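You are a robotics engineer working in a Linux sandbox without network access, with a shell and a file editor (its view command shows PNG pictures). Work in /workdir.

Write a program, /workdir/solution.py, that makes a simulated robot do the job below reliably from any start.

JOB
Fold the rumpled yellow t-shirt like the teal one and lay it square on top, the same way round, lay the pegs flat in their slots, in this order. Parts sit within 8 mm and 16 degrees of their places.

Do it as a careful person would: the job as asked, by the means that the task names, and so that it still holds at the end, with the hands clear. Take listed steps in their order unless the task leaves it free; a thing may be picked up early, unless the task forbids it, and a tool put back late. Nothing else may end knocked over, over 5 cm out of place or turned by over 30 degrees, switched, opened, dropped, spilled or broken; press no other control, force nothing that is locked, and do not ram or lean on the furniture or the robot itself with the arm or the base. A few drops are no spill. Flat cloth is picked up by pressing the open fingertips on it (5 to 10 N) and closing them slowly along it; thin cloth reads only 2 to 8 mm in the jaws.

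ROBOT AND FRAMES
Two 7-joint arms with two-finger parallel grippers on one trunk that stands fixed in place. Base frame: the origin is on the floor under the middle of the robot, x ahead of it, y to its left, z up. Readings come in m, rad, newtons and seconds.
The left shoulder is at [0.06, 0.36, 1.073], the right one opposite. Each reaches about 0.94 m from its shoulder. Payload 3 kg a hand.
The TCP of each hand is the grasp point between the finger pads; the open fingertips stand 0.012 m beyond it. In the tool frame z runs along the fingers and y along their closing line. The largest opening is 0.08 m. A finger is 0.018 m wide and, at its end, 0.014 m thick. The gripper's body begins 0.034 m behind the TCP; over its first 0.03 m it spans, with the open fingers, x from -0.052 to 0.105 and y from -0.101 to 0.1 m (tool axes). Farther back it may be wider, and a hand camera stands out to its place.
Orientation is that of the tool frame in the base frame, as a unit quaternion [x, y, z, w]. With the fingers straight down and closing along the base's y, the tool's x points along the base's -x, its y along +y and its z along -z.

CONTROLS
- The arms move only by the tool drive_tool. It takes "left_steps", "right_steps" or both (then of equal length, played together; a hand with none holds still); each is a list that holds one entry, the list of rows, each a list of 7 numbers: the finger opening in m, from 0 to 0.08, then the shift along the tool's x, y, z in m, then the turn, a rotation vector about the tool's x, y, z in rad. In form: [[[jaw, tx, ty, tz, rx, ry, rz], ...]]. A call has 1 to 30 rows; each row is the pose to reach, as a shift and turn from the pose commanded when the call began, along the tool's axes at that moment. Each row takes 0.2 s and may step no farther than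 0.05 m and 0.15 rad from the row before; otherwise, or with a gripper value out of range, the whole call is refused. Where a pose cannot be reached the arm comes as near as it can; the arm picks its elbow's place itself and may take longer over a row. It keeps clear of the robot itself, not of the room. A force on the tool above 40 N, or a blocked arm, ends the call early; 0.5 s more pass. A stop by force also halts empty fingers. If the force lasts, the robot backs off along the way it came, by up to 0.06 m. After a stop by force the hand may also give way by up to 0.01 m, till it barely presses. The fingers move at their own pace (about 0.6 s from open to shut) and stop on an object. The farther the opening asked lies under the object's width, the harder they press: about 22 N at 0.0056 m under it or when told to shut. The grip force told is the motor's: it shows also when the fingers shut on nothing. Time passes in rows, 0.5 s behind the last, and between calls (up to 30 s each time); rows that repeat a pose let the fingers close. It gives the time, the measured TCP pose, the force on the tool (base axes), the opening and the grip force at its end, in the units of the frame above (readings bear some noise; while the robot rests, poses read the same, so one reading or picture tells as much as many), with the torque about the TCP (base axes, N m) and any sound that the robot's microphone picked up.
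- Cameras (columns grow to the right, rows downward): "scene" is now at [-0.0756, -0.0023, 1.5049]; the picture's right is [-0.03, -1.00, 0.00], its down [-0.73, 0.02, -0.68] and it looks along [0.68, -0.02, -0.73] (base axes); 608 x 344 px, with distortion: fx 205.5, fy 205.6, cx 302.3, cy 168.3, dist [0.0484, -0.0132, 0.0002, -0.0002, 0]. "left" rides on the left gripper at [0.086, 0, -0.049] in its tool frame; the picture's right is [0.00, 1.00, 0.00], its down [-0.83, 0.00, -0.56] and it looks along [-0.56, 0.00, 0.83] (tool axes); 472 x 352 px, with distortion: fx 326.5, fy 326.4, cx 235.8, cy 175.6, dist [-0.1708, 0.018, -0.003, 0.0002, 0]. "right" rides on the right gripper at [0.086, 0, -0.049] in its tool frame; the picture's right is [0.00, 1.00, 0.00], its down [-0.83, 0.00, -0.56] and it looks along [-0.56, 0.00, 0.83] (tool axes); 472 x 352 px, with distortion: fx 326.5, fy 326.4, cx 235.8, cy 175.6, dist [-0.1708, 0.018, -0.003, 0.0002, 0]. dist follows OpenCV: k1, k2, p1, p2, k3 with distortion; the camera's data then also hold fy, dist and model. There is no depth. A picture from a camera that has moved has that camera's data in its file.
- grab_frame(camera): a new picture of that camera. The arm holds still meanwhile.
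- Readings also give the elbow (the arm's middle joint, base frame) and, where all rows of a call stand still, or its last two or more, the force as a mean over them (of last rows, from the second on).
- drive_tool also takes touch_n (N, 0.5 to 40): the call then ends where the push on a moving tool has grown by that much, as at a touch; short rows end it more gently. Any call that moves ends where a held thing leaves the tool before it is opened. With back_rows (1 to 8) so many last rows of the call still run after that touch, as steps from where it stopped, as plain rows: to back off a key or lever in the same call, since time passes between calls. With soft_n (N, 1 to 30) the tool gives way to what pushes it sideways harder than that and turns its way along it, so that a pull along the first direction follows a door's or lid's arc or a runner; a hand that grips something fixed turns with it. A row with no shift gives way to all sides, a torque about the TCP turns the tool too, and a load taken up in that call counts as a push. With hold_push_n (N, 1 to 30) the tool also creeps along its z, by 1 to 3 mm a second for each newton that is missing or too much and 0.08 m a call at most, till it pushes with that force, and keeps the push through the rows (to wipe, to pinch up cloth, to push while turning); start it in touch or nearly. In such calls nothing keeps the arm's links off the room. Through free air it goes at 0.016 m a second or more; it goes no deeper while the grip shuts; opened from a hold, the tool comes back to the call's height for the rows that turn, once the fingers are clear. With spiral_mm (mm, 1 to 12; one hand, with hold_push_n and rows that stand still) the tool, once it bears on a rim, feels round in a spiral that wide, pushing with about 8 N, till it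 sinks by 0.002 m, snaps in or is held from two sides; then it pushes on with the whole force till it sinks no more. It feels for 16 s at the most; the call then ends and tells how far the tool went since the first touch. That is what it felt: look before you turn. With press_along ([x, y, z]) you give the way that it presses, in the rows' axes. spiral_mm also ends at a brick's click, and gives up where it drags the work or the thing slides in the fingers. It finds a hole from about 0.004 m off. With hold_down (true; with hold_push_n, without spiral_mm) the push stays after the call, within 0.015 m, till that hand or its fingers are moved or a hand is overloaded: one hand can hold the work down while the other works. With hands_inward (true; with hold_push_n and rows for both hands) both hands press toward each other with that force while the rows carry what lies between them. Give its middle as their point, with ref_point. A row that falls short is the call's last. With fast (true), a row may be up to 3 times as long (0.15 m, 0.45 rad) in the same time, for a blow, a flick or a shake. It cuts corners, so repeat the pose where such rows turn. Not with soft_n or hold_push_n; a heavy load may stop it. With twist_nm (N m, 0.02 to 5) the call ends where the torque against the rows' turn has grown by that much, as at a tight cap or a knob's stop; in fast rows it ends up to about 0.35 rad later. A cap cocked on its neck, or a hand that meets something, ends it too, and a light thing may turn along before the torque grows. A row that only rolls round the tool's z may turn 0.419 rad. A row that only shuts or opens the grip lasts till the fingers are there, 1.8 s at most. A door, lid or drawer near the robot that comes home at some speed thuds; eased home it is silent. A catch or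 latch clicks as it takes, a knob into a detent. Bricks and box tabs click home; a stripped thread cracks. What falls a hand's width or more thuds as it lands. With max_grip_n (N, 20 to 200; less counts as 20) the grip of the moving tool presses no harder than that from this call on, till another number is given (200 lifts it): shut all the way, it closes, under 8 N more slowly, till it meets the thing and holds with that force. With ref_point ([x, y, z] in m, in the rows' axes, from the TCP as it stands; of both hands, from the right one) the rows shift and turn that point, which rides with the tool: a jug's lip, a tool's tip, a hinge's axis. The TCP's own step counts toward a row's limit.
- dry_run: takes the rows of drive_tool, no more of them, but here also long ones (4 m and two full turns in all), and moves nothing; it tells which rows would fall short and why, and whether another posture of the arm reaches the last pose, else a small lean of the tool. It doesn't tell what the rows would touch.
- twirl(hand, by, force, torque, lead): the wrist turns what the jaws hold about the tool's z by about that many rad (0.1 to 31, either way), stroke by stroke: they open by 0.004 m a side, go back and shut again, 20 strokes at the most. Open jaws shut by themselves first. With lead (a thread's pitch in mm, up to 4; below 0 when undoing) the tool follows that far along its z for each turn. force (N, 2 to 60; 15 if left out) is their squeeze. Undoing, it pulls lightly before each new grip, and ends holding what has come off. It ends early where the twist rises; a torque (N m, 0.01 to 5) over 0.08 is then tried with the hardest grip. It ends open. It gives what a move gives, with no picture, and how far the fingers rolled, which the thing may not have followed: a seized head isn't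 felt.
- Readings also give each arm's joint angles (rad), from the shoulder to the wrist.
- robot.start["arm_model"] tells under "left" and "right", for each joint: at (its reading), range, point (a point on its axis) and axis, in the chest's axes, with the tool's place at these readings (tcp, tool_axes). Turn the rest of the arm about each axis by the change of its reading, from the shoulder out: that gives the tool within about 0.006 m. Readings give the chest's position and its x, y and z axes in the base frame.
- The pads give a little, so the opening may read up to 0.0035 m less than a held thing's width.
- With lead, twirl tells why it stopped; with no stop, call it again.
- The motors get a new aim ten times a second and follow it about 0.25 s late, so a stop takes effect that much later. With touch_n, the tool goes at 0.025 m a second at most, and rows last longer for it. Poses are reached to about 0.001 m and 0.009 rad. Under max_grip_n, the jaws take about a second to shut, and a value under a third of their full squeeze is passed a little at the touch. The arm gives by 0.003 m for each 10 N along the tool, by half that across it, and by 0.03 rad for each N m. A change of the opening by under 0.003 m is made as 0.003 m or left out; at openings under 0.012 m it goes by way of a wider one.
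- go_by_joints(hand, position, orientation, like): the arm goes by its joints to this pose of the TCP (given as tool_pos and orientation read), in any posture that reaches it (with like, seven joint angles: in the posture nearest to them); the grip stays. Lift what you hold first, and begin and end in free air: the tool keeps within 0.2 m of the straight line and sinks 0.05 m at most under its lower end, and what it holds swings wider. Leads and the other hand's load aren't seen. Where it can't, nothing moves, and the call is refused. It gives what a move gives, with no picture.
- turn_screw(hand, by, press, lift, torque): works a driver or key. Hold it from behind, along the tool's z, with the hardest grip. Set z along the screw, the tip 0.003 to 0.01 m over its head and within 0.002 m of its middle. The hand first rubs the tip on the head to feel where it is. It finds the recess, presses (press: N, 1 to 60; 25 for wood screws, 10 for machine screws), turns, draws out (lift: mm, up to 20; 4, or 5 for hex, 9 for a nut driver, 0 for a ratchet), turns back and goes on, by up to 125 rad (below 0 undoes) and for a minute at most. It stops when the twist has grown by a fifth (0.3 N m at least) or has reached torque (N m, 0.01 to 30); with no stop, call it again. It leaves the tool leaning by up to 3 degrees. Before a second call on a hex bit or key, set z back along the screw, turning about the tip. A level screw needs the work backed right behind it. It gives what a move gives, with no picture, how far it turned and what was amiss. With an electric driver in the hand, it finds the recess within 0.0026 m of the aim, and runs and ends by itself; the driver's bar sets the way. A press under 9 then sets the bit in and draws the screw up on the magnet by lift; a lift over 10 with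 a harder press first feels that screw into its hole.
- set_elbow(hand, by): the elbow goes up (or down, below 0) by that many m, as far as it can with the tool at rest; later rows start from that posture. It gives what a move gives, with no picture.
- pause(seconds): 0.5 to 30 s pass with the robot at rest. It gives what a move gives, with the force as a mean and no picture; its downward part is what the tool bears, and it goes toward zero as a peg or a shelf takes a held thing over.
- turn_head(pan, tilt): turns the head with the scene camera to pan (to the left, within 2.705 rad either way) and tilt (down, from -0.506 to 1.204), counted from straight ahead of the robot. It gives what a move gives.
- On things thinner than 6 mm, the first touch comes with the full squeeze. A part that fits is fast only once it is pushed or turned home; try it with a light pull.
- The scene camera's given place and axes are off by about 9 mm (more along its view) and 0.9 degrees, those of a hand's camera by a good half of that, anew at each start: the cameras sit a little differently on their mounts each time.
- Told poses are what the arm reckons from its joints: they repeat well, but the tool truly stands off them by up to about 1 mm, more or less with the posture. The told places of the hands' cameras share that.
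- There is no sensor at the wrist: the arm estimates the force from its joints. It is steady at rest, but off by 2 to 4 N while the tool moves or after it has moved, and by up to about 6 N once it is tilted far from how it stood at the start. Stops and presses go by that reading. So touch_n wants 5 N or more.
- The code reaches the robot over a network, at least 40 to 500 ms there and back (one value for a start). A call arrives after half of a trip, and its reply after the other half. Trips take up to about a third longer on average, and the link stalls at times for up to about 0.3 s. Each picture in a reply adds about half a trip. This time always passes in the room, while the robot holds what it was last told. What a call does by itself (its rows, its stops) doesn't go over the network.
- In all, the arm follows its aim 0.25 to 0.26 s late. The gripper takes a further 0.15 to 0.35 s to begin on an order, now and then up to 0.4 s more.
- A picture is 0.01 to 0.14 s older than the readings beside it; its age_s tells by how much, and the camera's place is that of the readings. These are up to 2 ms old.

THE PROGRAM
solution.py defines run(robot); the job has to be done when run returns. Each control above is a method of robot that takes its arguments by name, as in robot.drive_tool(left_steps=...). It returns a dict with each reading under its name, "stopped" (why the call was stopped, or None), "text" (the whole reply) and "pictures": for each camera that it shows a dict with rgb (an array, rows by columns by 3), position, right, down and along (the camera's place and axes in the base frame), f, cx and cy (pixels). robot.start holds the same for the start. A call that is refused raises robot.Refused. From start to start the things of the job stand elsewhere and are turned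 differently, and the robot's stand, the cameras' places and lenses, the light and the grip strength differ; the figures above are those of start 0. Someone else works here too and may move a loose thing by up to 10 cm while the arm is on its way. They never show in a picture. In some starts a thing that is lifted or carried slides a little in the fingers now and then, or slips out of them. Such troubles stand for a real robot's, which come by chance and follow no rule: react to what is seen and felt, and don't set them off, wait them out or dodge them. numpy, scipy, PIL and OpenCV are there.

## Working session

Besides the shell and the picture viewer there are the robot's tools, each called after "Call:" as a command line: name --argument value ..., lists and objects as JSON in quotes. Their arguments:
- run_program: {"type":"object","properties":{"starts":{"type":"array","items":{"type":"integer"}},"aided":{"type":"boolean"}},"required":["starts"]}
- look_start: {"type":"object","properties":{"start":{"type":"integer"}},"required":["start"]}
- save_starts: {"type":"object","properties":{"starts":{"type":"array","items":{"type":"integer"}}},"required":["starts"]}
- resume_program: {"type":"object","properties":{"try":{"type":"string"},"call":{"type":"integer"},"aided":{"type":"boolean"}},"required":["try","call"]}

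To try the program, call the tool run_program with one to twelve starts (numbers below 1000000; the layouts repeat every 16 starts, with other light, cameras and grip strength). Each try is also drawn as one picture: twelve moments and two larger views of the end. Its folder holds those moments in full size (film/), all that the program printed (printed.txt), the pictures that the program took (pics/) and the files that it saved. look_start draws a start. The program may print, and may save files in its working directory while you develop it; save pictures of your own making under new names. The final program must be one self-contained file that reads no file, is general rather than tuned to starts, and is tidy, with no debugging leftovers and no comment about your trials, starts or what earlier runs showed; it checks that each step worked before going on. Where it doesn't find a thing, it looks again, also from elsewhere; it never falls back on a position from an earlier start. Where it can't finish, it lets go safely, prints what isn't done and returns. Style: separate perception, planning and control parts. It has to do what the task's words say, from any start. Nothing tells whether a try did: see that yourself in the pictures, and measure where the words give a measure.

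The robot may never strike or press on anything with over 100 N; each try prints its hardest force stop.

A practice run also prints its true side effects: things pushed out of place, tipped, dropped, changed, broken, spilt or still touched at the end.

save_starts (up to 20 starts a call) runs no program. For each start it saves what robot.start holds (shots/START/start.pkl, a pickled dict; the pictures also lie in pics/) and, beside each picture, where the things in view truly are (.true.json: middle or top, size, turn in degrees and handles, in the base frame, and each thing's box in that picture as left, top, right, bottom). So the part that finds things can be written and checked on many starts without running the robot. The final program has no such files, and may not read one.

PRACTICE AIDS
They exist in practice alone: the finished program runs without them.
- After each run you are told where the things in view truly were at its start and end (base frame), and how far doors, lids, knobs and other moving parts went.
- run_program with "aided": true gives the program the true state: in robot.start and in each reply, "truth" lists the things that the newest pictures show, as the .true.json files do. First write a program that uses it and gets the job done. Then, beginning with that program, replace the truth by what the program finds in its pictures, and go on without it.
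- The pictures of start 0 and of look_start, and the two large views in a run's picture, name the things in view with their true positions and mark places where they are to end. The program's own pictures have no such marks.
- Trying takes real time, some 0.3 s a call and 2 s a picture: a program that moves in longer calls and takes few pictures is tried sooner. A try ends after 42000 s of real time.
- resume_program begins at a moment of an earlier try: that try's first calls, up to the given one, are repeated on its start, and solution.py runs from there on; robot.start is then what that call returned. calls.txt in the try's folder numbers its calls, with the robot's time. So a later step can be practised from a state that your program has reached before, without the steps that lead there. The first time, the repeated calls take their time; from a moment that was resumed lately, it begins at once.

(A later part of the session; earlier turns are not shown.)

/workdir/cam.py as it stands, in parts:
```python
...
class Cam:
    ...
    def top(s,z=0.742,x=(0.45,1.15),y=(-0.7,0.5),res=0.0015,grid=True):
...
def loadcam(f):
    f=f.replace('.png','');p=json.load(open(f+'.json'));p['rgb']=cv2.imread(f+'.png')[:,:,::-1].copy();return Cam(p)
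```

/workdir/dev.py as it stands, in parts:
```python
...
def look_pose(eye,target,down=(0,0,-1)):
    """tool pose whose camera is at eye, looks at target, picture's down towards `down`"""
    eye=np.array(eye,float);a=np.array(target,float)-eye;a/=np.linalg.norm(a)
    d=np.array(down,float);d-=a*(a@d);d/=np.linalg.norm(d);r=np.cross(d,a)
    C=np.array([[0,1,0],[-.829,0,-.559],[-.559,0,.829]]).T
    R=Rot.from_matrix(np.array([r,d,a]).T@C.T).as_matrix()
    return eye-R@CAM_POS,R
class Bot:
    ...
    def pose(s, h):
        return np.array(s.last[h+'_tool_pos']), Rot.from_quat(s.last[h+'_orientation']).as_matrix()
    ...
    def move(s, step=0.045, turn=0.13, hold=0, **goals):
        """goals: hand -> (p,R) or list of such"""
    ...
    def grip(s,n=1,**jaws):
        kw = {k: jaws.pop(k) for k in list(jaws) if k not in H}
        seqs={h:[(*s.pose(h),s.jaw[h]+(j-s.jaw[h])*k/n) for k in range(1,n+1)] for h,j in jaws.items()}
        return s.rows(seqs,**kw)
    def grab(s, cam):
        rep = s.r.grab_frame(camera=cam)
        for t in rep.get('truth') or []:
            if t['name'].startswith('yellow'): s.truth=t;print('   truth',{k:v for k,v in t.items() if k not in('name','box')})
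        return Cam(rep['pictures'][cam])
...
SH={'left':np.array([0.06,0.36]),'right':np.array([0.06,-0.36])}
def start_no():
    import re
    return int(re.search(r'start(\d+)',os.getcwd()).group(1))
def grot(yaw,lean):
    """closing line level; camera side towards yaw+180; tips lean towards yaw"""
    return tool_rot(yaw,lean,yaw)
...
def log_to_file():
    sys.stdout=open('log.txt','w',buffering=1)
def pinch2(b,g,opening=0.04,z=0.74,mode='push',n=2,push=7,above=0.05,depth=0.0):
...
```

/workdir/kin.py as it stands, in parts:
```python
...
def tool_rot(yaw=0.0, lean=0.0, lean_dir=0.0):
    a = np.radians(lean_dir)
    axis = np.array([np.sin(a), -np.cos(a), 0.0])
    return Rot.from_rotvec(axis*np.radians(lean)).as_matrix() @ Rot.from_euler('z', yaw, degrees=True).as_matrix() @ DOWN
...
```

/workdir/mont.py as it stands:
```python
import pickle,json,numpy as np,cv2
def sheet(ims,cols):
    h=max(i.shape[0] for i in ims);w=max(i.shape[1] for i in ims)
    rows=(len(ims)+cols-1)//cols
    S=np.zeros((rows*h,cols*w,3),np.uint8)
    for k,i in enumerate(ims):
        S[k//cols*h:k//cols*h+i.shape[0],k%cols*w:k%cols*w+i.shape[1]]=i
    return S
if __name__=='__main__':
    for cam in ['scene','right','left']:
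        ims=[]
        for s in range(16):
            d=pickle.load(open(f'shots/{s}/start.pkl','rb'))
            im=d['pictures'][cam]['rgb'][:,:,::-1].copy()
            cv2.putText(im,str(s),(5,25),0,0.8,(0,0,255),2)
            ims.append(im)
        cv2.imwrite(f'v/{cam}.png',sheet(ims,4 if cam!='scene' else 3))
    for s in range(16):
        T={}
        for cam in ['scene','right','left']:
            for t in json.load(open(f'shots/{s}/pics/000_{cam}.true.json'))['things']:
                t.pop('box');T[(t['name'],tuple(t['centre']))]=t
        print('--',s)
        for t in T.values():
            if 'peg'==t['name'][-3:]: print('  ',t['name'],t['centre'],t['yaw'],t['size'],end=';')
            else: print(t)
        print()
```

View /workdir/v/b.png

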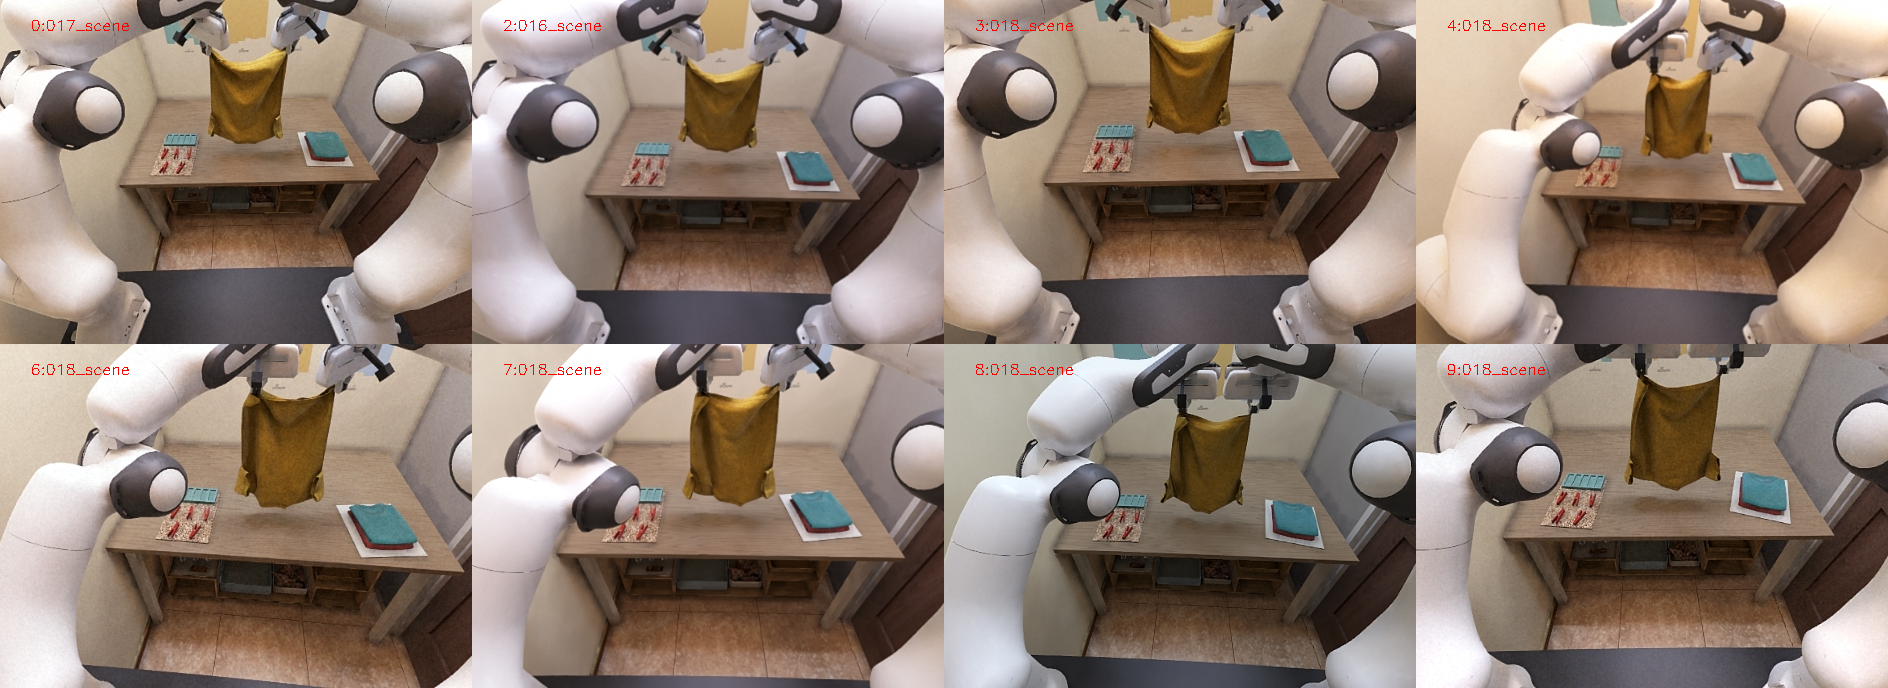

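View /workdir/v/a.png

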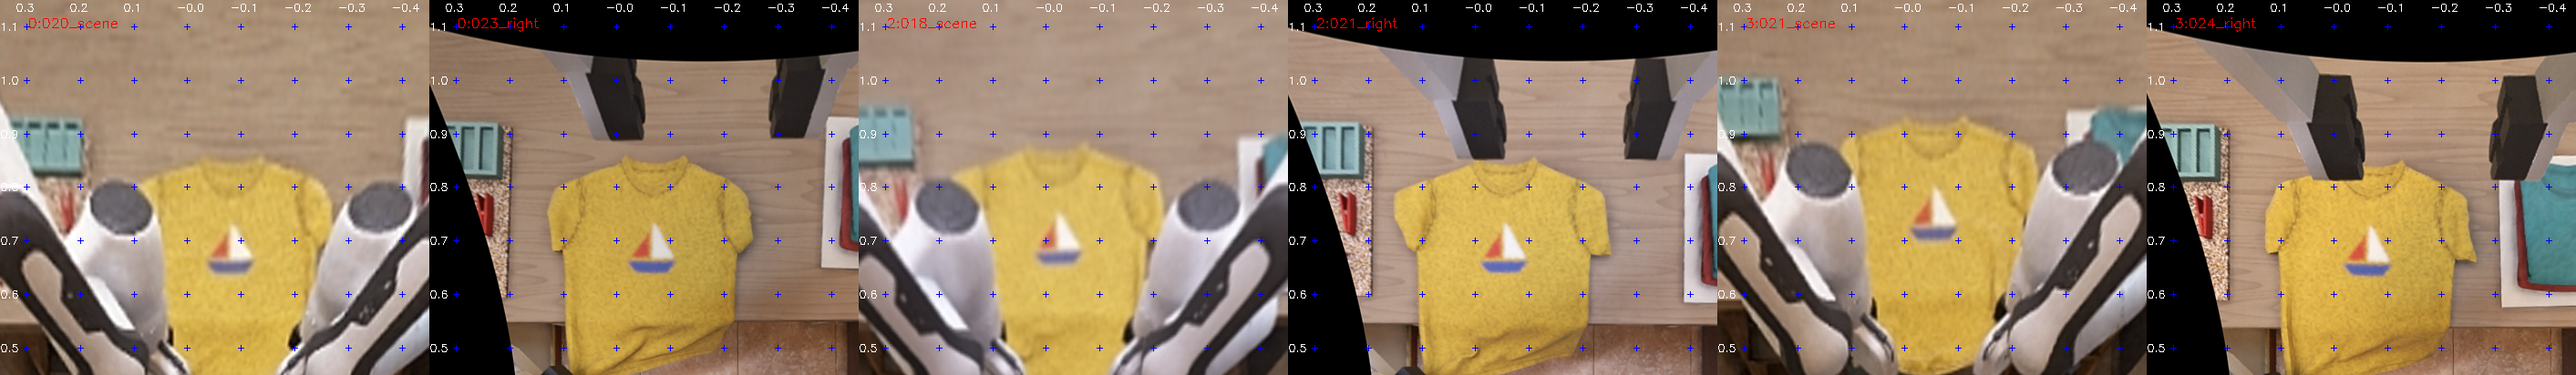

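```bash
cd /workdir
cat >> dev.py <<'E'
def stretch(h,p,R):
    z=R[:,2];d=np.array(p)-0.207*z-np.r_[SH[h],1.073];al=d@z
    return np.hypot(al,np.sqrt(max(d@d-al*al,0))-0.088)
def fit(h,p,R,lim=0.70):
    """lean the tool outwards as little as needed to reach p"""
    d=np.array(p[:2])-SH[h];ax=np.array([d[1],-d[0],0])/np.linalg.norm(d)
    for a in range(0,70,2):
        Q=Rot.from_rotvec(ax*np.radians(a)).as_matrix()@R
        if stretch(h,p,Q)<=lim:break
    else: print('UNREACHABLE',h,p)
    return np.array(p,float),Q
def path(b,L,**kw): return b.move(left=[fit('left',*l[0]) for l in L],right=[fit('right',*l[1]) for l in L],**kw)
def thing(rep,name): return [t for t in rep['truth'] if t['name'].startswith(name)][0]
E
cat > solution.py <<'E'
import sys; sys.path.insert(0,'/workdir')
from dev import *
def run(robot):
    log_to_file()
    b = Bot(robot); s=start_no(); print(time.strftime('%X'))
    b.move(right=([0.62,-0.45,1.08],grot(0,-15)));teal=thing(robot.grab_frame(camera='right'),'folded teal');print(teal)
    RL=grot(-30,18);RR=grot(10,20)
    b.jaw={'left':.035,'right':.035}
    b.move(left=([0.70,0.0,0.92],RL),right=([0.82,-0.24,0.92],RR))
    pinch2(b,{'left':((0.762,-0.043),RL),'right':((0.875,-0.222),RR)},0.035,n=1)
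    yc=-0.06
    def both(x,z,w,lean,yaw=25): return ([x,yc+w/2,z],grot(-yaw,lean)),([x,yc-w/2,z],grot(yaw,lean))
    path(b,[(([0.74,0.0,0.85],RL),([0.82,-0.24,0.85],RR)),both(0.58,1.15,0.36,15),both(0.48,1.12,0.43,10),both(0.50,0.98,0.43,10),both(0.66,0.86,0.43,10,15),both(0.88,0.80,0.42,25,5)])
    b.grip(left=0.04,right=0.04);b.jaw['right']=0.08
    b.move(left=[([0.84,0.17,0.92],None),([0.55,0.25,1.0],grot(0,0))],right=[([0.84,-0.29,0.92],None),([0.50,-0.10,1.12],grot(0,-8))])
    b.grab('right')
    c=np.array(b.truth['own_corners'])[:2,:2];c=c[np.argsort(-c[:,1])]
    u=(c[0]-c[1])/np.linalg.norm(c[0]-c[1]);v=np.array([u[1],-u[0]]);yaw=np.degrees(np.arctan2(v[1],v[0]));mid=c.mean(0)
    g={'left':(mid+u*0.09+v*0.014,grot(yaw,0)),'right':(c[1]+0.02*u+0.02*v,grot(yaw+45,0))}
    pinch2(b,g,0.035,n=1,above=0.08)
    w=np.linalg.norm(g['left'][0]-g['right'][0])-0.015
    Y={'left':0.02,'right':0.02-w}
    def hem(x,z,lean): return tuple(([x,Y[h],z],tool_rot(a,lean,0)) for h,a in zip(H,(0,45)))
    if s%2==0: path(b,[hem(0.62,0.88,0),hem(0.70,1.22,10),hem(0.80,1.20,30),hem(0.76,1.08,30),hem(0.56,0.86,25),hem(0.38,0.775,0)])
    else: path(b,[hem(0.57,0.84,0),hem(0.45,0.90,0),hem(0.36,0.85,0),hem(0.33,0.775,0)])
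    b.grip(right=0.04);b.jaw['right']=0.08
    b.move(right=[(b.pose('right')[0]+[0,-.04,.12],None),([0.55,-0.17,1.10],grot(0,-10))])
    b.grab('right')
    neck=np.array(b.truth['neck'][:2]);ph=b.pose('left')[0][:2]
    d=neck-ph;ang=np.arctan2(d[1],d[0])+np.arcsin(0.085/np.linalg.norm(d));v=np.array([np.cos(ang),np.sin(ang)]);u=np.array([-v[1],v[0]])
    sp=neck+0.09*u-0.028*v
    pinch2(b,{'right':(sp,fit('right',[*sp,.755],grot(np.degrees(ang),0))[1])},0.03,n=1,above=0.1)
    L=np.linalg.norm(sp-ph);ym=-0.055
    def line(x,y,h,yaw,lean=0):
        e=np.array([np.cos(np.radians(yaw)),np.sin(np.radians(yaw)),0])*L/2;m=np.array([x,y,0.752+h]);R=tool_rot(yaw,lean,0)
        return (m-e,R),(m+e,R)
    m=(sp+ph)/2
    path(b,[line(m[0],m[1],0.15,np.degrees(ang)),line(0.58,-0.02,0.28,-25),line(0.60,ym,0.36,-55),line(0.66,ym,0.38,-90),line(0.86,ym,0.37,-90,25)])
    b.grab('scene')
    J=(s//2)%3
    if J==0: P=[(0.80,0.27,25),(0.74,0.21,25),(0.58,0.16,10),(0.62,0.165,0),(0.68,0.145,0),(0.735,0.10,0),(0.77,0.05,0),(0.78,0.015,0)]
    elif J==1: P=[(0.80,0.27,25),(0.74,0.21,25),(0.60,0.10,25),(0.49,0.08,25),(0.55,0.12,10),(0.62,0.13,0),(0.72,0.09,0),(0.78,0.015,0)]
    else: P=[(0.80,0.27,25),(0.74,0.21,25),(0.62,0.10,25),(0.52,0.05,25),(0.58,0.07,10),(0.70,0.07,0),(0.80,0.015,0)]
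    path(b,[line(x,ym,h,-90,l) for x,h,l in P[:-4]],step=0.035)
    b.grab('scene')
    path(b,[line(x,ym,h,-90,l) for x,h,l in P[-4:]],step=0.03)
    b.grip(left=0.025,right=0.025)
    b.move(left=(b.pose('left')[0]+[0,0.02,.08],None),right=(b.pose('right')[0]+[0,-0.02,.08],None))
    b.jaw['right']=0.08
    b.move(left=([0.55,0.30,1.0],grot(-30,0)),right=([0.60,-0.07,1.05],grot(0,-15)))
    b.grab('right')
    C=np.array(b.truth['corners'])[:,:2];neck=np.array(b.truth['neck'][:2]);mid=np.array(b.truth['centre'][:2])
    a=(neck-mid)/np.linalg.norm(neck-mid);pp=neck-0.212*a;yaw=np.degrees(np.arctan2(a[1],a[0]))+90
    op=0.05 if s<6 else 0.08
    pinch2(b,{'right':(pp,grot(yaw,0))},op,n=2,z=0.748,above=0.08)
    psi=teal['yaw']+90;a=np.array([np.cos(np.radians(psi)),np.sin(np.radians(psi)),0]);c=np.array([*teal['centre'][:2],0.80])
    def at(d,h,lean): return fit('right',c+a*d+[0,0,h],tool_rot(90+psi,lean,psi))
    b.move(right=([*pp,1.04],None),step=0.03)
    b.move(right=[at(0.0,0.25,0),at(0.15,0.23,25)],left=look_pose([0.62,0.1,1.0],[0.85,-0.4,0.92],(0,0,1)) if 0 else ([0.55,0.30,1.0],None))
    b.grab('scene')
    b.move(right=[at(0.15,0.18,25),at(0.02,0.08,30),at(-0.095,0.025,30)],step=0.03)
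    b.grip(right=0.03)
    p,R=b.pose('right');b.move(right=[(p-0.05*R[:,2],R),(p-0.05*R[:,2]+[0,0,.08],R)]);b.jaw['right']=0.08
    b.move(right=([0.66,c[1],1.02],grot(0,-15)))
    b.grab('right')
    print(time.strftime('%X'))
E
```

```text
(no output)
```

Call:
run_program --starts '[0,1,2,3,4,5,6,7,8,9,10,11]' --aided true

```text
start 0: the program ran to its end; ended at 99 s after 36 calls; force stops 0; side effects: none; picture: runs/008_start0/film.png
truly, at the start (base frame, m): yellow t-shirt middle [0.821, -0.126, 0.772], its own corners (two of the hem, then the upper outer ends) [[0.742, -0.13, 0.741], [0.814, -0.122, 0.741], [0.87, -0.224, 0.741], [0.766, -0.049, 0.741]], the middle of its top edge [0.905, -0.148, 0.745], 21% lying open; peg holder middle [0.862, 0.3, 0.753], turned -92.0 degrees; red peg middle [0.747, 0.37, 0.754], turned -8.0 degrees; red peg middle [0.745, 0.304, 0.754], turned -178.0 degrees; red peg middle [0.742, 0.238, 0.754], turned 3.0 degrees; red peg middle [0.643, 0.348, 0.754], turned 167.0 degrees; red peg middle [0.64, 0.268, 0.754], turned -16.0 degrees; cork mat middle [0.757, 0.304, 0.743], turned -92.0 degrees
truly, at the end (base frame, m): yellow t-shirt middle [0.819, -0.496, 0.806], its own corners (two of the hem, then the upper outer ends) [[0.894, -0.402, 0.776], [0.856, -0.592, 0.789], [0.922, -0.524, 0.749], [0.909, -0.475, 0.779]], the middle of its top edge [0.896, -0.485, 0.82], 23% lying open; peg holder middle [0.862, 0.3, 0.753], turned -92.0 degrees; red peg middle [0.747, 0.37, 0.754], turned -8.0 degrees; red peg middle [0.745, 0.304, 0.754], turned -178.0 degrees; red peg middle [0.742, 0.238, 0.754], turned 3.0 degrees; red peg middle [0.643, 0.348, 0.754], turned 167.0 degrees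; red peg middle [0.64, 0.268, 0.754], turned -16.0 degrees; folded teal t-shirt middle [0.782, -0.5, 0.777], turned -91.0 degrees; folded red t-shirt middle [0.78, -0.499, 0.756], turned -94.0 degrees; white laundry board middle [0.779, -0.497, 0.743], turned -93.0 degrees; cork mat middle [0.757, 0.304, 0.743], turned -92.0 degrees; hall door lever middle [0.589, -0.834, 1.021], turned to -0.0 degrees (shut 0.0, open 40.0)
truly, parts that move: hall door lever turns from 0 (shut) to 40 (open) degrees: -0 at the start, -0 to -0 on the way, -0 at the end

start 1: the program crashed; ended at 38 s after 15 calls; force stops 0; side effects: line tee is still touched; picture: runs/008_start1/film.png
truly, at the start (base frame, m): yellow t-shirt middle [0.821, -0.126, 0.772], its own corners (two of the hem, then the upper outer ends) [[0.742, -0.13, 0.741], [0.814, -0.122, 0.741], [0.87, -0.225, 0.741], [0.766, -0.049, 0.741]], the middle of its top edge [0.905, -0.149, 0.745], 21% lying open; peg holder middle [0.864, 0.285, 0.753], turned -90.0 degrees; red peg middle [0.748, 0.352, 0.754], turned -6.0 degrees; red peg middle [0.747, 0.286, 0.754], turned -176.0 degrees; red peg middle [0.747, 0.22, 0.754], turned 5.0 degrees; red peg middle [0.645, 0.327, 0.754], turned 169.0 degrees; red peg middle [0.644, 0.247, 0.754], turned -14.0 degrees
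truly, at the end (base frame, m): yellow t-shirt middle [0.346, 0.021, 0.502], its own corners (two of the hem, then the upper outer ends) [[0.292, 0.02, 0.735], [0.301, -0.03, 0.524], [0.34, -0.023, 0.299], [0.39, 0.048, 0.407]], the middle of its top edge [0.34, 0.078, 0.328], 11% lying open; peg holder middle [0.864, 0.285, 0.753], turned -90.0 degrees; red peg middle [0.748, 0.352, 0.754], turned -6.0 degrees; red peg middle [0.747, 0.286, 0.754], turned -176.0 degrees; red peg middle [0.747, 0.22, 0.754], turned 5.0 degrees; red peg middle [0.645, 0.327, 0.754], turned 169.0 degrees; red peg middle [0.644, 0.247, 0.754], turned -14.0 degrees
solution.py:30: RuntimeWarning: invalid value encountered in arcsin
  d=neck-ph;ang=np.arctan2(d[1],d[0])+np.arcsin(0.085/np.linalg.norm(d));v=np.array([np.cos(ang),np.sin(ang)]);u=np.array([-v[1],v[0]])
Traceback (most recent call last):
  File "solution.py", line 32, in run
    pinch2(b,{'right':(sp,fit('right',[*sp,.755],grot(np.degrees(ang),0))[1])},0.03,n=1,above=0.1)
    ~~~~~~^^^^^^^^^^^^^^^^^^^^^^^^^^^^^^^^^^^^^^^^^^^^^^^^^^^^^^^^^^^^^^^^^^^^^^^^^^^^^^^^^^^^^^^^
  File "/workdir/dev.py", line 93, in pinch2
    b.move(**{h:[(tip_pose(xy,R,z)[0]+up,R),tip_pose(xy,R,z+0.012),tip_pose(xy,R,z+0.003)] for h,(xy,R) in g.items()})
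    ~~~~~~^^^^^^^^^^^^^^^^^^^^^^^^^^^^^^^^^^^^^^^^^^^^^^^^^^^^^^^^^^^^^^^^^^^^^^^^^^^^^^^^^^^^^^^^^^^^^^^^^^^^^^^^^^^^
  File "/workdir/dev.py", line 46, in move
    n=max(n,int(np.ceil(np.linalg.norm(nxt[h][0]-cur[h][0])/step)),int(np.ceil(Rot.from_matrix(cur[h][1].T@nxt[h][1]).magnitude()/turn)))
            ~~~^^^^^^^^^^^^^^^^^^^^^^^^^^^^^^^^^^^^^^^^^^^^^^^^^^^
ValueError: cannot convert float NaN to integer

start 2: the program ran to its end; ended at 97 s after 36 calls; force stops 0; side effects: none; picture: runs/008_start2/film.png
truly, at the start (base frame, m): yellow t-shirt middle [0.821, -0.126, 0.772], its own corners (two of the hem, then the upper outer ends) [[0.742, -0.13, 0.741], [0.814, -0.122, 0.741], [0.87, -0.224, 0.741], [0.766, -0.049, 0.741]], the middle of its top edge [0.905, -0.148, 0.745], 21% lying open; peg holder middle [0.863, 0.295, 0.753], turned -90.0 degrees; red peg middle [0.746, 0.361, 0.754], turned -6.0 degrees; red peg middle [0.746, 0.295, 0.754], turned -176.0 degrees; red peg middle [0.746, 0.229, 0.754], turned 5.0 degrees; red peg middle [0.643, 0.335, 0.754], turned 169.0 degrees; red peg middle [0.643, 0.255, 0.754], turned -14.0 degrees; cork mat middle [0.758, 0.295, 0.743], turned -90.0 degrees
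truly, at the end (base frame, m): yellow t-shirt middle [0.763, -0.51, 0.809], its own corners (two of the hem, then the upper outer ends) [[0.792, -0.469, 0.789], [0.754, -0.549, 0.789], [0.84, -0.515, 0.789], [0.815, -0.535, 0.815]], the middle of its top edge [0.831, -0.545, 0.796], 21% lying open; peg holder middle [0.863, 0.295, 0.753], turned -90.0 degrees; red peg middle [0.746, 0.361, 0.754], turned -6.0 degrees; red peg middle [0.746, 0.295, 0.754], turned -176.0 degrees; red peg middle [0.746, 0.229, 0.754], turned 5.0 degrees; red peg middle [0.643, 0.335, 0.754], turned 169.0 degrees; red peg middle [0.643, 0.255, 0.754], turned -14.0 degrees; folded teal t-shirt middle [0.73, -0.509, 0.777], turned -89.0 degrees; folded red t-shirt middle [0.729, -0.506, 0.756], turned -92.0 degrees; white laundry board middle [0.728, -0.506, 0.743], turned -90.0 degrees; cork mat middle [0.758, 0.295, 0.743], turned -90.0 degrees; hall door lever middle [0.589, -0.834, 1.021], turned to -0.0 degrees (shut 0.0, open 40.0)
truly, parts that move: hall door lever turns from 0 (shut) to 40 (open) degrees: -0 at the start, -0 to -0 on the way, -0 at the end; hall door turns from 0 (shut) to 100 (open) degrees: 0 at the start, 0 to 0 on the way, 0 at the end

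start 3: the program crashed; ended at 42 s after 15 calls; force stops 0; side effects: line tee is still touched; picture: runs/008_start3/film.png
truly, at the start (base frame, m): yellow t-shirt middle [0.821, -0.126, 0.772], its own corners (two of the hem, then the upper outer ends) [[0.742, -0.13, 0.741], [0.814, -0.122, 0.741], [0.87, -0.225, 0.741], [0.766, -0.049, 0.741]], the middle of its top edge [0.905, -0.149, 0.745], 21% lying open; peg holder middle [0.863, 0.295, 0.753], turned -90.0 degrees; red peg middle [0.746, 0.361, 0.754], turned -6.0 degrees; red peg middle [0.746, 0.295, 0.754], turned -176.0 degrees; red peg middle [0.746, 0.229, 0.754], turned 5.0 degrees; red peg middle [0.643, 0.335, 0.754], turned 169.0 degrees; red peg middle [0.643, 0.255, 0.754], turned -14.0 degrees; cork mat middle [0.758, 0.295, 0.743], turned -90.0 degrees
truly, at the end (base frame, m): yellow t-shirt middle [0.344, 0.026, 0.513], its own corners (two of the hem, then the upper outer ends) [[0.307, 0.032, 0.723], [0.311, -0.006, 0.526], [0.339, -0.03, 0.302], [0.308, 0.088, 0.42]], the middle of its top edge [0.346, -0.021, 0.355], 9% lying open; peg holder middle [0.863, 0.295, 0.753], turned -90.0 degrees; red peg middle [0.746, 0.361, 0.754], turned -6.0 degrees; red peg middle [0.746, 0.295, 0.754], turned -176.0 degrees; red peg middle [0.746, 0.229, 0.754], turned 5.0 degrees; red peg middle [0.643, 0.335, 0.754], turned 169.0 degrees; red peg middle [0.643, 0.255, 0.754], turned -14.0 degrees
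truly, parts that move: hall door lever turns from 0 (shut) to 40 (open) degrees: -0 at the start, -0 to -0 on the way, -0 at the end
solution.py:30: RuntimeWarning: invalid value encountered in arcsin
  d=neck-ph;ang=np.arctan2(d[1],d[0])+np.arcsin(0.085/np.linalg.norm(d));v=np.array([np.cos(ang),np.sin(ang)]);u=np.array([-v[1],v[0]])
Traceback (most recent call last):
  File "solution.py", line 32, in run
    pinch2(b,{'right':(sp,fit('right',[*sp,.755],grot(np.degrees(ang),0))[1])},0.03,n=1,above=0.1)
    ~~~~~~^^^^^^^^^^^^^^^^^^^^^^^^^^^^^^^^^^^^^^^^^^^^^^^^^^^^^^^^^^^^^^^^^^^^^^^^^^^^^^^^^^^^^^^^
  File "/workdir/dev.py", line 93, in pinch2
    b.move(**{h:[(tip_pose(xy,R,z)[0]+up,R),tip_pose(xy,R,z+0.012),tip_pose(xy,R,z+0.003)] for h,(xy,R) in g.items()})
    ~~~~~~^^^^^^^^^^^^^^^^^^^^^^^^^^^^^^^^^^^^^^^^^^^^^^^^^^^^^^^^^^^^^^^^^^^^^^^^^^^^^^^^^^^^^^^^^^^^^^^^^^^^^^^^^^^^
  File "/workdir/dev.py", line 46, in move
    n=max(n,int(np.ceil(np.linalg.norm(nxt[h][0]-cur[h][0])/step)),int(np.ceil(Rot.from_matrix(cur[h][1].T@nxt[h][1]).magnitude()/turn)))
            ~~~^^^^^^^^^^^^^^^^^^^^^^^^^^^^^^^^^^^^^^^^^^^^^^^^^^^
ValueError: cannot convert float NaN to integer

start 4: the program ran to its end; ended at 103 s after 36 calls; force stops 0; side effects: none; picture: runs/008_start4/film.png
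truly, at the start (base frame, m): yellow t-shirt middle [0.821, -0.126, 0.772], its own corners (two of the hem, then the upper outer ends) [[0.742, -0.13, 0.741], [0.814, -0.122, 0.741], [0.87, -0.225, 0.741], [0.766, -0.049, 0.741]], the middle of its top edge [0.905, -0.149, 0.745], 21% lying open; peg holder middle [0.863, 0.295, 0.753], turned -90.0 degrees; red peg middle [0.746, 0.361, 0.754], turned -6.0 degrees; red peg middle [0.746, 0.295, 0.754], turned -176.0 degrees; red peg middle [0.746, 0.229, 0.754], turned 5.0 degrees; red peg middle [0.643, 0.335, 0.754], turned 169.0 degrees; red peg middle [0.643, 0.255, 0.754], turned -14.0 degrees
truly, at the end (base frame, m): yellow t-shirt middle [0.764, -0.498, 0.803], its own corners (two of the hem, then the upper outer ends) [[0.856, -0.473, 0.793], [0.869, -0.464, 0.793], [0.802, -0.436, 0.801], [0.799, -0.52, 0.807]], the middle of its top edge [0.874, -0.49, 0.8], 23% lying open; peg holder middle [0.863, 0.295, 0.753], turned -90.0 degrees; red peg middle [0.746, 0.361, 0.754], turned -6.0 degrees; red peg middle [0.746, 0.295, 0.754], turned -176.0 degrees; red peg middle [0.746, 0.229, 0.754], turned 5.0 degrees; red peg middle [0.643, 0.335, 0.754], turned 169.0 degrees; red peg middle [0.643, 0.255, 0.754], turned -14.0 degrees; folded teal t-shirt middle [0.759, -0.509, 0.777], turned -89.0 degrees; folded red t-shirt middle [0.758, -0.506, 0.756], turned -91.0 degrees; white laundry board middle [0.757, -0.506, 0.743], turned -90.0 degrees; cork mat middle [0.758, 0.295, 0.743], turned -90.0 degrees; hall door lever middle [0.588, -0.834, 1.021], turned to -0.0 degrees (shut 0.0, open 40.0)
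truly, parts that move: hall door lever turns from 0 (shut) to 40 (open) degrees: -0 at the start, -0 to -0 on the way, -0 at the end

start 5: the program crashed; ended at 40 s after 15 calls; force stops 0; side effects: line tee is still touched; picture: runs/008_start5/film.png
truly, at the start (base frame, m): yellow t-shirt middle [0.821, -0.126, 0.772], its own corners (two of the hem, then the upper outer ends) [[0.742, -0.13, 0.741], [0.814, -0.122, 0.741], [0.87, -0.224, 0.741], [0.766, -0.049, 0.741]], the middle of its top edge [0.905, -0.148, 0.745], 21% lying open; peg holder middle [0.863, 0.29, 0.753], turned -90.0 degrees; red peg middle [0.746, 0.356, 0.754], turned -6.0 degrees; red peg middle [0.746, 0.29, 0.754], turned -176.0 degrees; red peg middle [0.746, 0.224, 0.754], turned 5.0 degrees; red peg middle [0.643, 0.33, 0.754], turned 169.0 degrees; red peg middle [0.643, 0.25, 0.754], turned -14.0 degrees
truly, at the end (base frame, m): yellow t-shirt middle [0.347, 0.023, 0.503], its own corners (two of the hem, then the upper outer ends) [[0.303, 0.013, 0.713], [0.28, 0.022, 0.524], [0.318, -0.01, 0.293], [0.353, 0.082, 0.408]], the middle of its top edge [0.314, 0.01, 0.337], 10% lying open; peg holder middle [0.863, 0.29, 0.753], turned -90.0 degrees; red peg middle [0.746, 0.356, 0.754], turned -6.0 degrees; red peg middle [0.746, 0.29, 0.754], turned -176.0 degrees; red peg middle [0.746, 0.224, 0.754], turned 5.0 degrees; red peg middle [0.643, 0.33, 0.754], turned 169.0 degrees; red peg middle [0.643, 0.25, 0.754], turned -14.0 degrees
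truly, parts that move: hall door lever turns from 0 (shut) to 40 (open) degrees: -0 at the start, -0 to -0 on the way, -0 at the end
solution.py:30: RuntimeWarning: invalid value encountered in arcsin
  d=neck-ph;ang=np.arctan2(d[1],d[0])+np.arcsin(0.085/np.linalg.norm(d));v=np.array([np.cos(ang),np.sin(ang)]);u=np.array([-v[1],v[0]])
Traceback (most recent call last):
  File "solution.py", line 32, in run
    pinch2(b,{'right':(sp,fit('right',[*sp,.755],grot(np.degrees(ang),0))[1])},0.03,n=1,above=0.1)
    ~~~~~~^^^^^^^^^^^^^^^^^^^^^^^^^^^^^^^^^^^^^^^^^^^^^^^^^^^^^^^^^^^^^^^^^^^^^^^^^^^^^^^^^^^^^^^^
  File "/workdir/dev.py", line 93, in pinch2
    b.move(**{h:[(tip_pose(xy,R,z)[0]+up,R),tip_pose(xy,R,z+0.012),tip_pose(xy,R,z+0.003)] for h,(xy,R) in g.items()})
    ~~~~~~^^^^^^^^^^^^^^^^^^^^^^^^^^^^^^^^^^^^^^^^^^^^^^^^^^^^^^^^^^^^^^^^^^^^^^^^^^^^^^^^^^^^^^^^^^^^^^^^^^^^^^^^^^^^
  File "/workdir/dev.py", line 46, in move
    n=max(n,int(np.ceil(np.linalg.norm(nxt[h][0]-cur[h][0])/step)),int(np.ceil(Rot.from_matrix(cur[h][1].T@nxt[h][1]).magnitude()/turn)))
            ~~~^^^^^^^^^^^^^^^^^^^^^^^^^^^^^^^^^^^^^^^^^^^^^^^^^^^
ValueError: cannot convert float NaN to integer

start 6: the program ran to its end; ended at 92 s after 36 calls; force stops 0; side effects: none; picture: runs/008_start6/film.png
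truly, at the start (base frame, m): yellow t-shirt middle [0.821, -0.126, 0.772], its own corners (two of the hem, then the upper outer ends) [[0.742, -0.13, 0.741], [0.814, -0.122, 0.741], [0.87, -0.224, 0.741], [0.766, -0.049, 0.741]], the middle of its top edge [0.905, -0.148, 0.745], 21% lying open; peg holder middle [0.861, 0.264, 0.753], turned -92.0 degrees; red peg middle [0.746, 0.333, 0.754], turned -8.0 degrees; red peg middle [0.745, 0.267, 0.754], turned -178.0 degrees; red peg middle [0.743, 0.201, 0.754], turned 3.0 degrees; red peg middle [0.643, 0.31, 0.754], turned 167.0 degrees; red peg middle [0.64, 0.23, 0.754], turned -16.0 degrees
truly, at the end (base frame, m): yellow t-shirt middle [0.767, -0.464, 0.808], its own corners (two of the hem, then the upper outer ends) [[0.825, -0.367, 0.768], [0.774, -0.524, 0.789], [0.857, -0.484, 0.758], [0.858, -0.393, 0.786]], the middle of its top edge [0.848, -0.475, 0.809], 25% lying open; peg holder middle [0.861, 0.264, 0.753], turned -92.0 degrees; red peg middle [0.746, 0.333, 0.754], turned -8.0 degrees; red peg middle [0.745, 0.267, 0.754], turned -178.0 degrees; red peg middle [0.743, 0.201, 0.754], turned 3.0 degrees; red peg middle [0.643, 0.31, 0.754], turned 167.0 degrees; red peg middle [0.64, 0.23, 0.754], turned -16.0 degrees; folded teal t-shirt middle [0.73, -0.473, 0.777], turned -82.0 degrees; folded red t-shirt middle [0.73, -0.464, 0.756], turned -84.0 degrees; white laundry board middle [0.727, -0.47, 0.743], turned -83.0 degrees; cork mat middle [0.757, 0.267, 0.743], turned -92.0 degrees; hall door lever middle [0.589, -0.834, 1.021], turned to -0.0 degrees (shut 0.0, open 40.0)
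truly, parts that move: hall door lever turns from 0 (shut) to 40 (open) degrees: -0 at the start, -0 to -0 on the way, -0 at the end

start 7: the program crashed; ended at 47 s after 15 calls; force stops 0; side effects: line tee is still touched; picture: runs/008_start7/film.png
truly, at the start (base frame, m): yellow t-shirt middle [0.821, -0.126, 0.772], its own corners (two of the hem, then the upper outer ends) [[0.742, -0.13, 0.741], [0.814, -0.122, 0.741], [0.87, -0.225, 0.741], [0.766, -0.049, 0.741]], the middle of its top edge [0.905, -0.149, 0.745], 21% lying open; peg holder middle [0.863, 0.295, 0.753], turned -90.0 degrees; red peg middle [0.746, 0.361, 0.754], turned -6.0 degrees; red peg middle [0.746, 0.295, 0.754], turned -176.0 degrees; red peg middle [0.746, 0.229, 0.754], turned 5.0 degrees; red peg middle [0.643, 0.335, 0.754], turned 169.0 degrees; red peg middle [0.643, 0.255, 0.754], turned -14.0 degrees; cork mat middle [0.758, 0.295, 0.743], turned -90.0 degrees
truly, at the end (base frame, m): yellow t-shirt middle [0.341, 0.018, 0.509], its own corners (two of the hem, then the upper outer ends) [[0.296, 0.036, 0.747], [0.284, 0.052, 0.536], [0.287, -0.018, 0.308], [0.4, 0.053, 0.415]], the middle of its top edge [0.29, 0.037, 0.341], 10% lying open; peg holder middle [0.863, 0.295, 0.753], turned -90.0 degrees; red peg middle [0.746, 0.361, 0.754], turned -6.0 degrees; red peg middle [0.746, 0.295, 0.754], turned -176.0 degrees; red peg middle [0.746, 0.229, 0.754], turned 5.0 degrees; red peg middle [0.643, 0.335, 0.754], turned 169.0 degrees; red peg middle [0.643, 0.255, 0.754], turned -14.0 degrees
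solution.py:30: RuntimeWarning: invalid value encountered in arcsin
  d=neck-ph;ang=np.arctan2(d[1],d[0])+np.arcsin(0.085/np.linalg.norm(d));v=np.array([np.cos(ang),np.sin(ang)]);u=np.array([-v[1],v[0]])
Traceback (most recent call last):
  File "solution.py", line 32, in run
    pinch2(b,{'right':(sp,fit('right',[*sp,.755],grot(np.degrees(ang),0))[1])},0.03,n=1,above=0.1)
    ~~~~~~^^^^^^^^^^^^^^^^^^^^^^^^^^^^^^^^^^^^^^^^^^^^^^^^^^^^^^^^^^^^^^^^^^^^^^^^^^^^^^^^^^^^^^^^
  File "/workdir/dev.py", line 93, in pinch2
    b.move(**{h:[(tip_pose(xy,R,z)[0]+up,R),tip_pose(xy,R,z+0.012),tip_pose(xy,R,z+0.003)] for h,(xy,R) in g.items()})
    ~~~~~~^^^^^^^^^^^^^^^^^^^^^^^^^^^^^^^^^^^^^^^^^^^^^^^^^^^^^^^^^^^^^^^^^^^^^^^^^^^^^^^^^^^^^^^^^^^^^^^^^^^^^^^^^^^^
  File "/workdir/dev.py", line 46, in move
    n=max(n,int(np.ceil(np.linalg.norm(nxt[h][0]-cur[h][0])/step)),int(np.ceil(Rot.from_matrix(cur[h][1].T@nxt[h][1]).magnitude()/turn)))
            ~~~^^^^^^^^^^^^^^^^^^^^^^^^^^^^^^^^^^^^^^^^^^^^^^^^^^^
ValueError: cannot convert float NaN to integer

start 8: the program ran to its end; ended at 92 s after 36 calls; force stops 0; side effects: none; picture: runs/008_start8/film.png
truly, at the start (base frame, m): yellow t-shirt middle [0.821, -0.126, 0.772], its own corners (two of the hem, then the upper outer ends) [[0.742, -0.13, 0.741], [0.814, -0.122, 0.741], [0.87, -0.224, 0.741], [0.766, -0.049, 0.741]], the middle of its top edge [0.905, -0.148, 0.745], 21% lying open; peg holder middle [0.863, 0.295, 0.753], turned -90.0 degrees; red peg middle [0.746, 0.361, 0.754], turned -6.0 degrees; red peg middle [0.746, 0.295, 0.754], turned -176.0 degrees; red peg middle [0.746, 0.229, 0.754], turned 5.0 degrees; red peg middle [0.643, 0.335, 0.754], turned 169.0 degrees; red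 peg middle [0.643, 0.255, 0.754], turned -14.0 degrees
truly, at the end (base frame, m): yellow t-shirt middle [0.745, -0.5, 0.804], its own corners (two of the hem, then the upper outer ends) [[0.853, -0.477, 0.801], [0.84, -0.52, 0.796], [0.795, -0.532, 0.797], [0.778, -0.56, 0.811]], the middle of its top edge [0.849, -0.516, 0.794], 24% lying open; peg holder middle [0.863, 0.295, 0.753], turned -90.0 degrees; red peg middle [0.746, 0.361, 0.754], turned -6.0 degrees; red peg middle [0.746, 0.295, 0.754], turned -176.0 degrees; red peg middle [0.746, 0.229, 0.754], turned 5.0 degrees; red peg middle [0.643, 0.335, 0.754], turned 169.0 degrees; red peg middle [0.643, 0.255, 0.754], turned -14.0 degrees; folded teal t-shirt middle [0.763, -0.499, 0.777], turned -101.0 degrees; folded red t-shirt middle [0.761, -0.5, 0.756], turned -104.0 degrees; white laundry board middle [0.761, -0.496, 0.743], turned -102.0 degrees; cork mat middle [0.758, 0.295, 0.743], turned -90.0 degrees
truly, parts that move: hall door lever turns from 0 (shut) to 40 (open) degrees: -0 at the start, -0 to -0 on the way, -0 at the end

start 9: the program crashed; ended at 38 s after 15 calls; force stops 0; side effects: line tee is still touched; picture: runs/008_start9/film.png
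truly, at the start (base frame, m): yellow t-shirt middle [0.821, -0.126, 0.772], its own corners (two of the hem, then the upper outer ends) [[0.742, -0.13, 0.741], [0.814, -0.122, 0.741], [0.87, -0.224, 0.741], [0.766, -0.049, 0.741]], the middle of its top edge [0.905, -0.148, 0.745], 21% lying open; peg holder middle [0.857, 0.293, 0.753], turned -96.0 degrees; red peg middle [0.748, 0.371, 0.754], turned -12.0 degrees; red peg middle [0.74, 0.305, 0.754], turned 178.0 degrees; red peg middle [0.733, 0.239, 0.754], turned -1.0 degrees; red peg middle [0.642, 0.356, 0.754], turned 163.0 degrees; red peg middle [0.634, 0.276, 0.754], turned -20.0 degrees
truly, at the end (base frame, m): yellow t-shirt middle [0.336, 0.024, 0.502], its own corners (two of the hem, then the upper outer ends) [[0.287, 0.027, 0.741], [0.287, -0.004, 0.523], [0.28, 0.009, 0.296], [0.373, 0.058, 0.402]], the middle of its top edge [0.346, 0.085, 0.338], 11% lying open; peg holder middle [0.857, 0.293, 0.753], turned -96.0 degrees; red peg middle [0.748, 0.371, 0.754], turned -12.0 degrees; red peg middle [0.74, 0.305, 0.754], turned 178.0 degrees; red peg middle [0.733, 0.239, 0.754], turned -1.0 degrees; red peg middle [0.642, 0.356, 0.754], turned 163.0 degrees; red peg middle [0.634, 0.276, 0.754], turned -20.0 degrees
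solution.py:30: RuntimeWarning: invalid value encountered in arcsin
  d=neck-ph;ang=np.arctan2(d[1],d[0])+np.arcsin(0.085/np.linalg.norm(d));v=np.array([np.cos(ang),np.sin(ang)]);u=np.array([-v[1],v[0]])
Traceback (most recent call last):
  File "solution.py", line 32, in run
    pinch2(b,{'right':(sp,fit('right',[*sp,.755],grot(np.degrees(ang),0))[1])},0.03,n=1,above=0.1)
    ~~~~~~^^^^^^^^^^^^^^^^^^^^^^^^^^^^^^^^^^^^^^^^^^^^^^^^^^^^^^^^^^^^^^^^^^^^^^^^^^^^^^^^^^^^^^^^
  File "/workdir/dev.py", line 93, in pinch2
    b.move(**{h:[(tip_pose(xy,R,z)[0]+up,R),tip_pose(xy,R,z+0.012),tip_pose(xy,R,z+0.003)] for h,(xy,R) in g.items()})
    ~~~~~~^^^^^^^^^^^^^^^^^^^^^^^^^^^^^^^^^^^^^^^^^^^^^^^^^^^^^^^^^^^^^^^^^^^^^^^^^^^^^^^^^^^^^^^^^^^^^^^^^^^^^^^^^^^^
  File "/workdir/dev.py", line 46, in move
    n=max(n,int(np.ceil(np.linalg.norm(nxt[h][0]-cur[h][0])/step)),int(np.ceil(Rot.from_matrix(cur[h][1].T@nxt[h][1]).magnitude()/turn)))
            ~~~^^^^^^^^^^^^^^^^^^^^^^^^^^^^^^^^^^^^^^^^^^^^^^^^^^^
ValueError: cannot convert float NaN to integer

start 10: the program ran to its end; ended at 106 s after 36 calls; force stops 0; side effects: none; picture: runs/008_start10/film.png
truly, at the start (base frame, m): yellow t-shirt middle [0.821, -0.126, 0.772], its own corners (two of the hem, then the upper outer ends) [[0.742, -0.13, 0.741], [0.814, -0.122, 0.741], [0.87, -0.224, 0.741], [0.766, -0.049, 0.741]], the middle of its top edge [0.905, -0.148, 0.745], 21% lying open; peg holder middle [0.861, 0.27, 0.753], turned -95.0 degrees; red peg middle [0.751, 0.347, 0.754], turned -11.0 degrees; red peg middle [0.745, 0.281, 0.754], turned 179.0 degrees; red peg middle [0.739, 0.215, 0.754], turned 0.0 degrees; red peg middle [0.646, 0.331, 0.754], turned 164.0 degrees; red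 peg middle [0.638, 0.251, 0.754], turned -19.0 degrees; cork mat middle [0.757, 0.28, 0.743], turned -95.0 degrees
truly, at the end (base frame, m): yellow t-shirt middle [0.749, -0.5, 0.807], its own corners (two of the hem, then the upper outer ends) [[0.84, -0.492, 0.793], [0.85, -0.467, 0.794], [0.796, -0.456, 0.797], [0.799, -0.537, 0.811]], the middle of its top edge [0.854, -0.495, 0.8], 21% lying open; peg holder middle [0.861, 0.27, 0.753], turned -95.0 degrees; red peg middle [0.751, 0.347, 0.754], turned -11.0 degrees; red peg middle [0.745, 0.281, 0.754], turned 179.0 degrees; red peg middle [0.739, 0.215, 0.754], turned 0.0 degrees; red peg middle [0.646, 0.331, 0.754], turned 164.0 degrees; red peg middle [0.638, 0.251, 0.754], turned -19.0 degrees; folded teal t-shirt middle [0.766, -0.501, 0.777], turned -89.0 degrees; folded red t-shirt middle [0.765, -0.497, 0.756], turned -91.0 degrees; white laundry board middle [0.764, -0.498, 0.743], turned -90.0 degrees; cork mat middle [0.757, 0.28, 0.743], turned -95.0 degrees; hall door lever middle [0.589, -0.834, 1.021], turned to -0.0 degrees (shut 0.0, open 40.0)
truly, parts that move: hall door lever turns from 0 (shut) to 40 (open) degrees: -0 at the start, -0 to -0 on the way, -0 at the end

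start 11: the program crashed; ended at 39 s after 15 calls; force stops 0; side effects: line tee is still touched; picture: runs/008_start11/film.png
truly, at the start (base frame, m): yellow t-shirt middle [0.821, -0.126, 0.772], its own corners (two of the hem, then the upper outer ends) [[0.742, -0.13, 0.741], [0.814, -0.122, 0.741], [0.87, -0.225, 0.741], [0.766, -0.049, 0.741]], the middle of its top edge [0.905, -0.149, 0.745], 21% lying open; peg holder middle [0.863, 0.304, 0.753], turned -96.0 degrees; red peg middle [0.754, 0.382, 0.754], turned -12.0 degrees; red peg middle [0.747, 0.317, 0.754], turned 178.0 degrees; red peg middle [0.739, 0.251, 0.754], turned -1.0 degrees; red peg middle [0.649, 0.368, 0.754], turned 163.0 degrees; red peg middle [0.64, 0.289, 0.754], turned -20.0 degrees; cork mat middle [0.759, 0.316, 0.743], turned -96.0 degrees
truly, at the end (base frame, m): yellow t-shirt middle [0.336, 0.038, 0.503], its own corners (two of the hem, then the upper outer ends) [[0.291, 0.027, 0.732], [0.279, 0.044, 0.526], [0.312, 0.08, 0.297], [0.342, 0.102, 0.408]], the middle of its top edge [0.342, 0.036, 0.339], 9% lying open; peg holder middle [0.863, 0.304, 0.753], turned -96.0 degrees; red peg middle [0.754, 0.382, 0.754], turned -12.0 degrees; red peg middle [0.747, 0.317, 0.754], turned 178.0 degrees; red peg middle [0.739, 0.251, 0.754], turned -1.0 degrees; red peg middle [0.649, 0.368, 0.754], turned 163.0 degrees; red peg middle [0.64, 0.289, 0.754], turned -20.0 degrees
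solution.py:30: RuntimeWarning: invalid value encountered in arcsin
  d=neck-ph;ang=np.arctan2(d[1],d[0])+np.arcsin(0.085/np.linalg.norm(d));v=np.array([np.cos(ang),np.sin(ang)]);u=np.array([-v[1],v[0]])
Traceback (most recent call last):
  File "solution.py", line 32, in run
    pinch2(b,{'right':(sp,fit('right',[*sp,.755],grot(np.degrees(ang),0))[1])},0.03,n=1,above=0.1)
    ~~~~~~^^^^^^^^^^^^^^^^^^^^^^^^^^^^^^^^^^^^^^^^^^^^^^^^^^^^^^^^^^^^^^^^^^^^^^^^^^^^^^^^^^^^^^^^
  File "/workdir/dev.py", line 93, in pinch2
    b.move(**{h:[(tip_pose(xy,R,z)[0]+up,R),tip_pose(xy,R,z+0.012),tip_pose(xy,R,z+0.003)] for h,(xy,R) in g.items()})
    ~~~~~~^^^^^^^^^^^^^^^^^^^^^^^^^^^^^^^^^^^^^^^^^^^^^^^^^^^^^^^^^^^^^^^^^^^^^^^^^^^^^^^^^^^^^^^^^^^^^^^^^^^^^^^^^^^^
  File "/workdir/dev.py", line 46, in move
    n=max(n,int(np.ceil(np.linalg.norm(nxt[h][0]-cur[h][0])/step)),int(np.ceil(Rot.from_matrix(cur[h][1].T@nxt[h][1]).magnitude()/turn)))
            ~~~^^^^^^^^^^^^^^^^^^^^^^^^^^^^^^^^^^^^^^^^^^^^^^^^^^^
ValueError: cannot convert float NaN to integer
```

```bash
cd /workdir
tail -qn1 runs/008_start{0,2,4,6,8,10}/log.txt; python3 - <<'E'
from cam import *
from mont import sheet
import glob
ims=[]
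for s in [0,2,4,6,8,10]:
    fs=[f for f in sorted(glob.glob(f'runs/008_start{s}/pics/*right.png'))][1:]
    for f,(x,y) in zip(fs[2:],[((.45,.95),(-.33,.2)),((.5,1.0),(-.33,.2)),((.55,1.05),(-.75,-.22))]):
        im=loadcam(f).top(z=.745 if y[0]>-.5 else .80,x=x,y=y,res=.0017);cv2.putText(im,str(s),(30,40),0,.6,(0,0,255),2);ims.append(im)
ims=[ims[i*3+j] for j in range(3) for i in range(6)]
cv2.imwrite('v/a.png',sheet(ims,6))
E
```

```text
18:00:11
18:00:16
18:02:32
17:56:28
18:00:56
18:04:44
```

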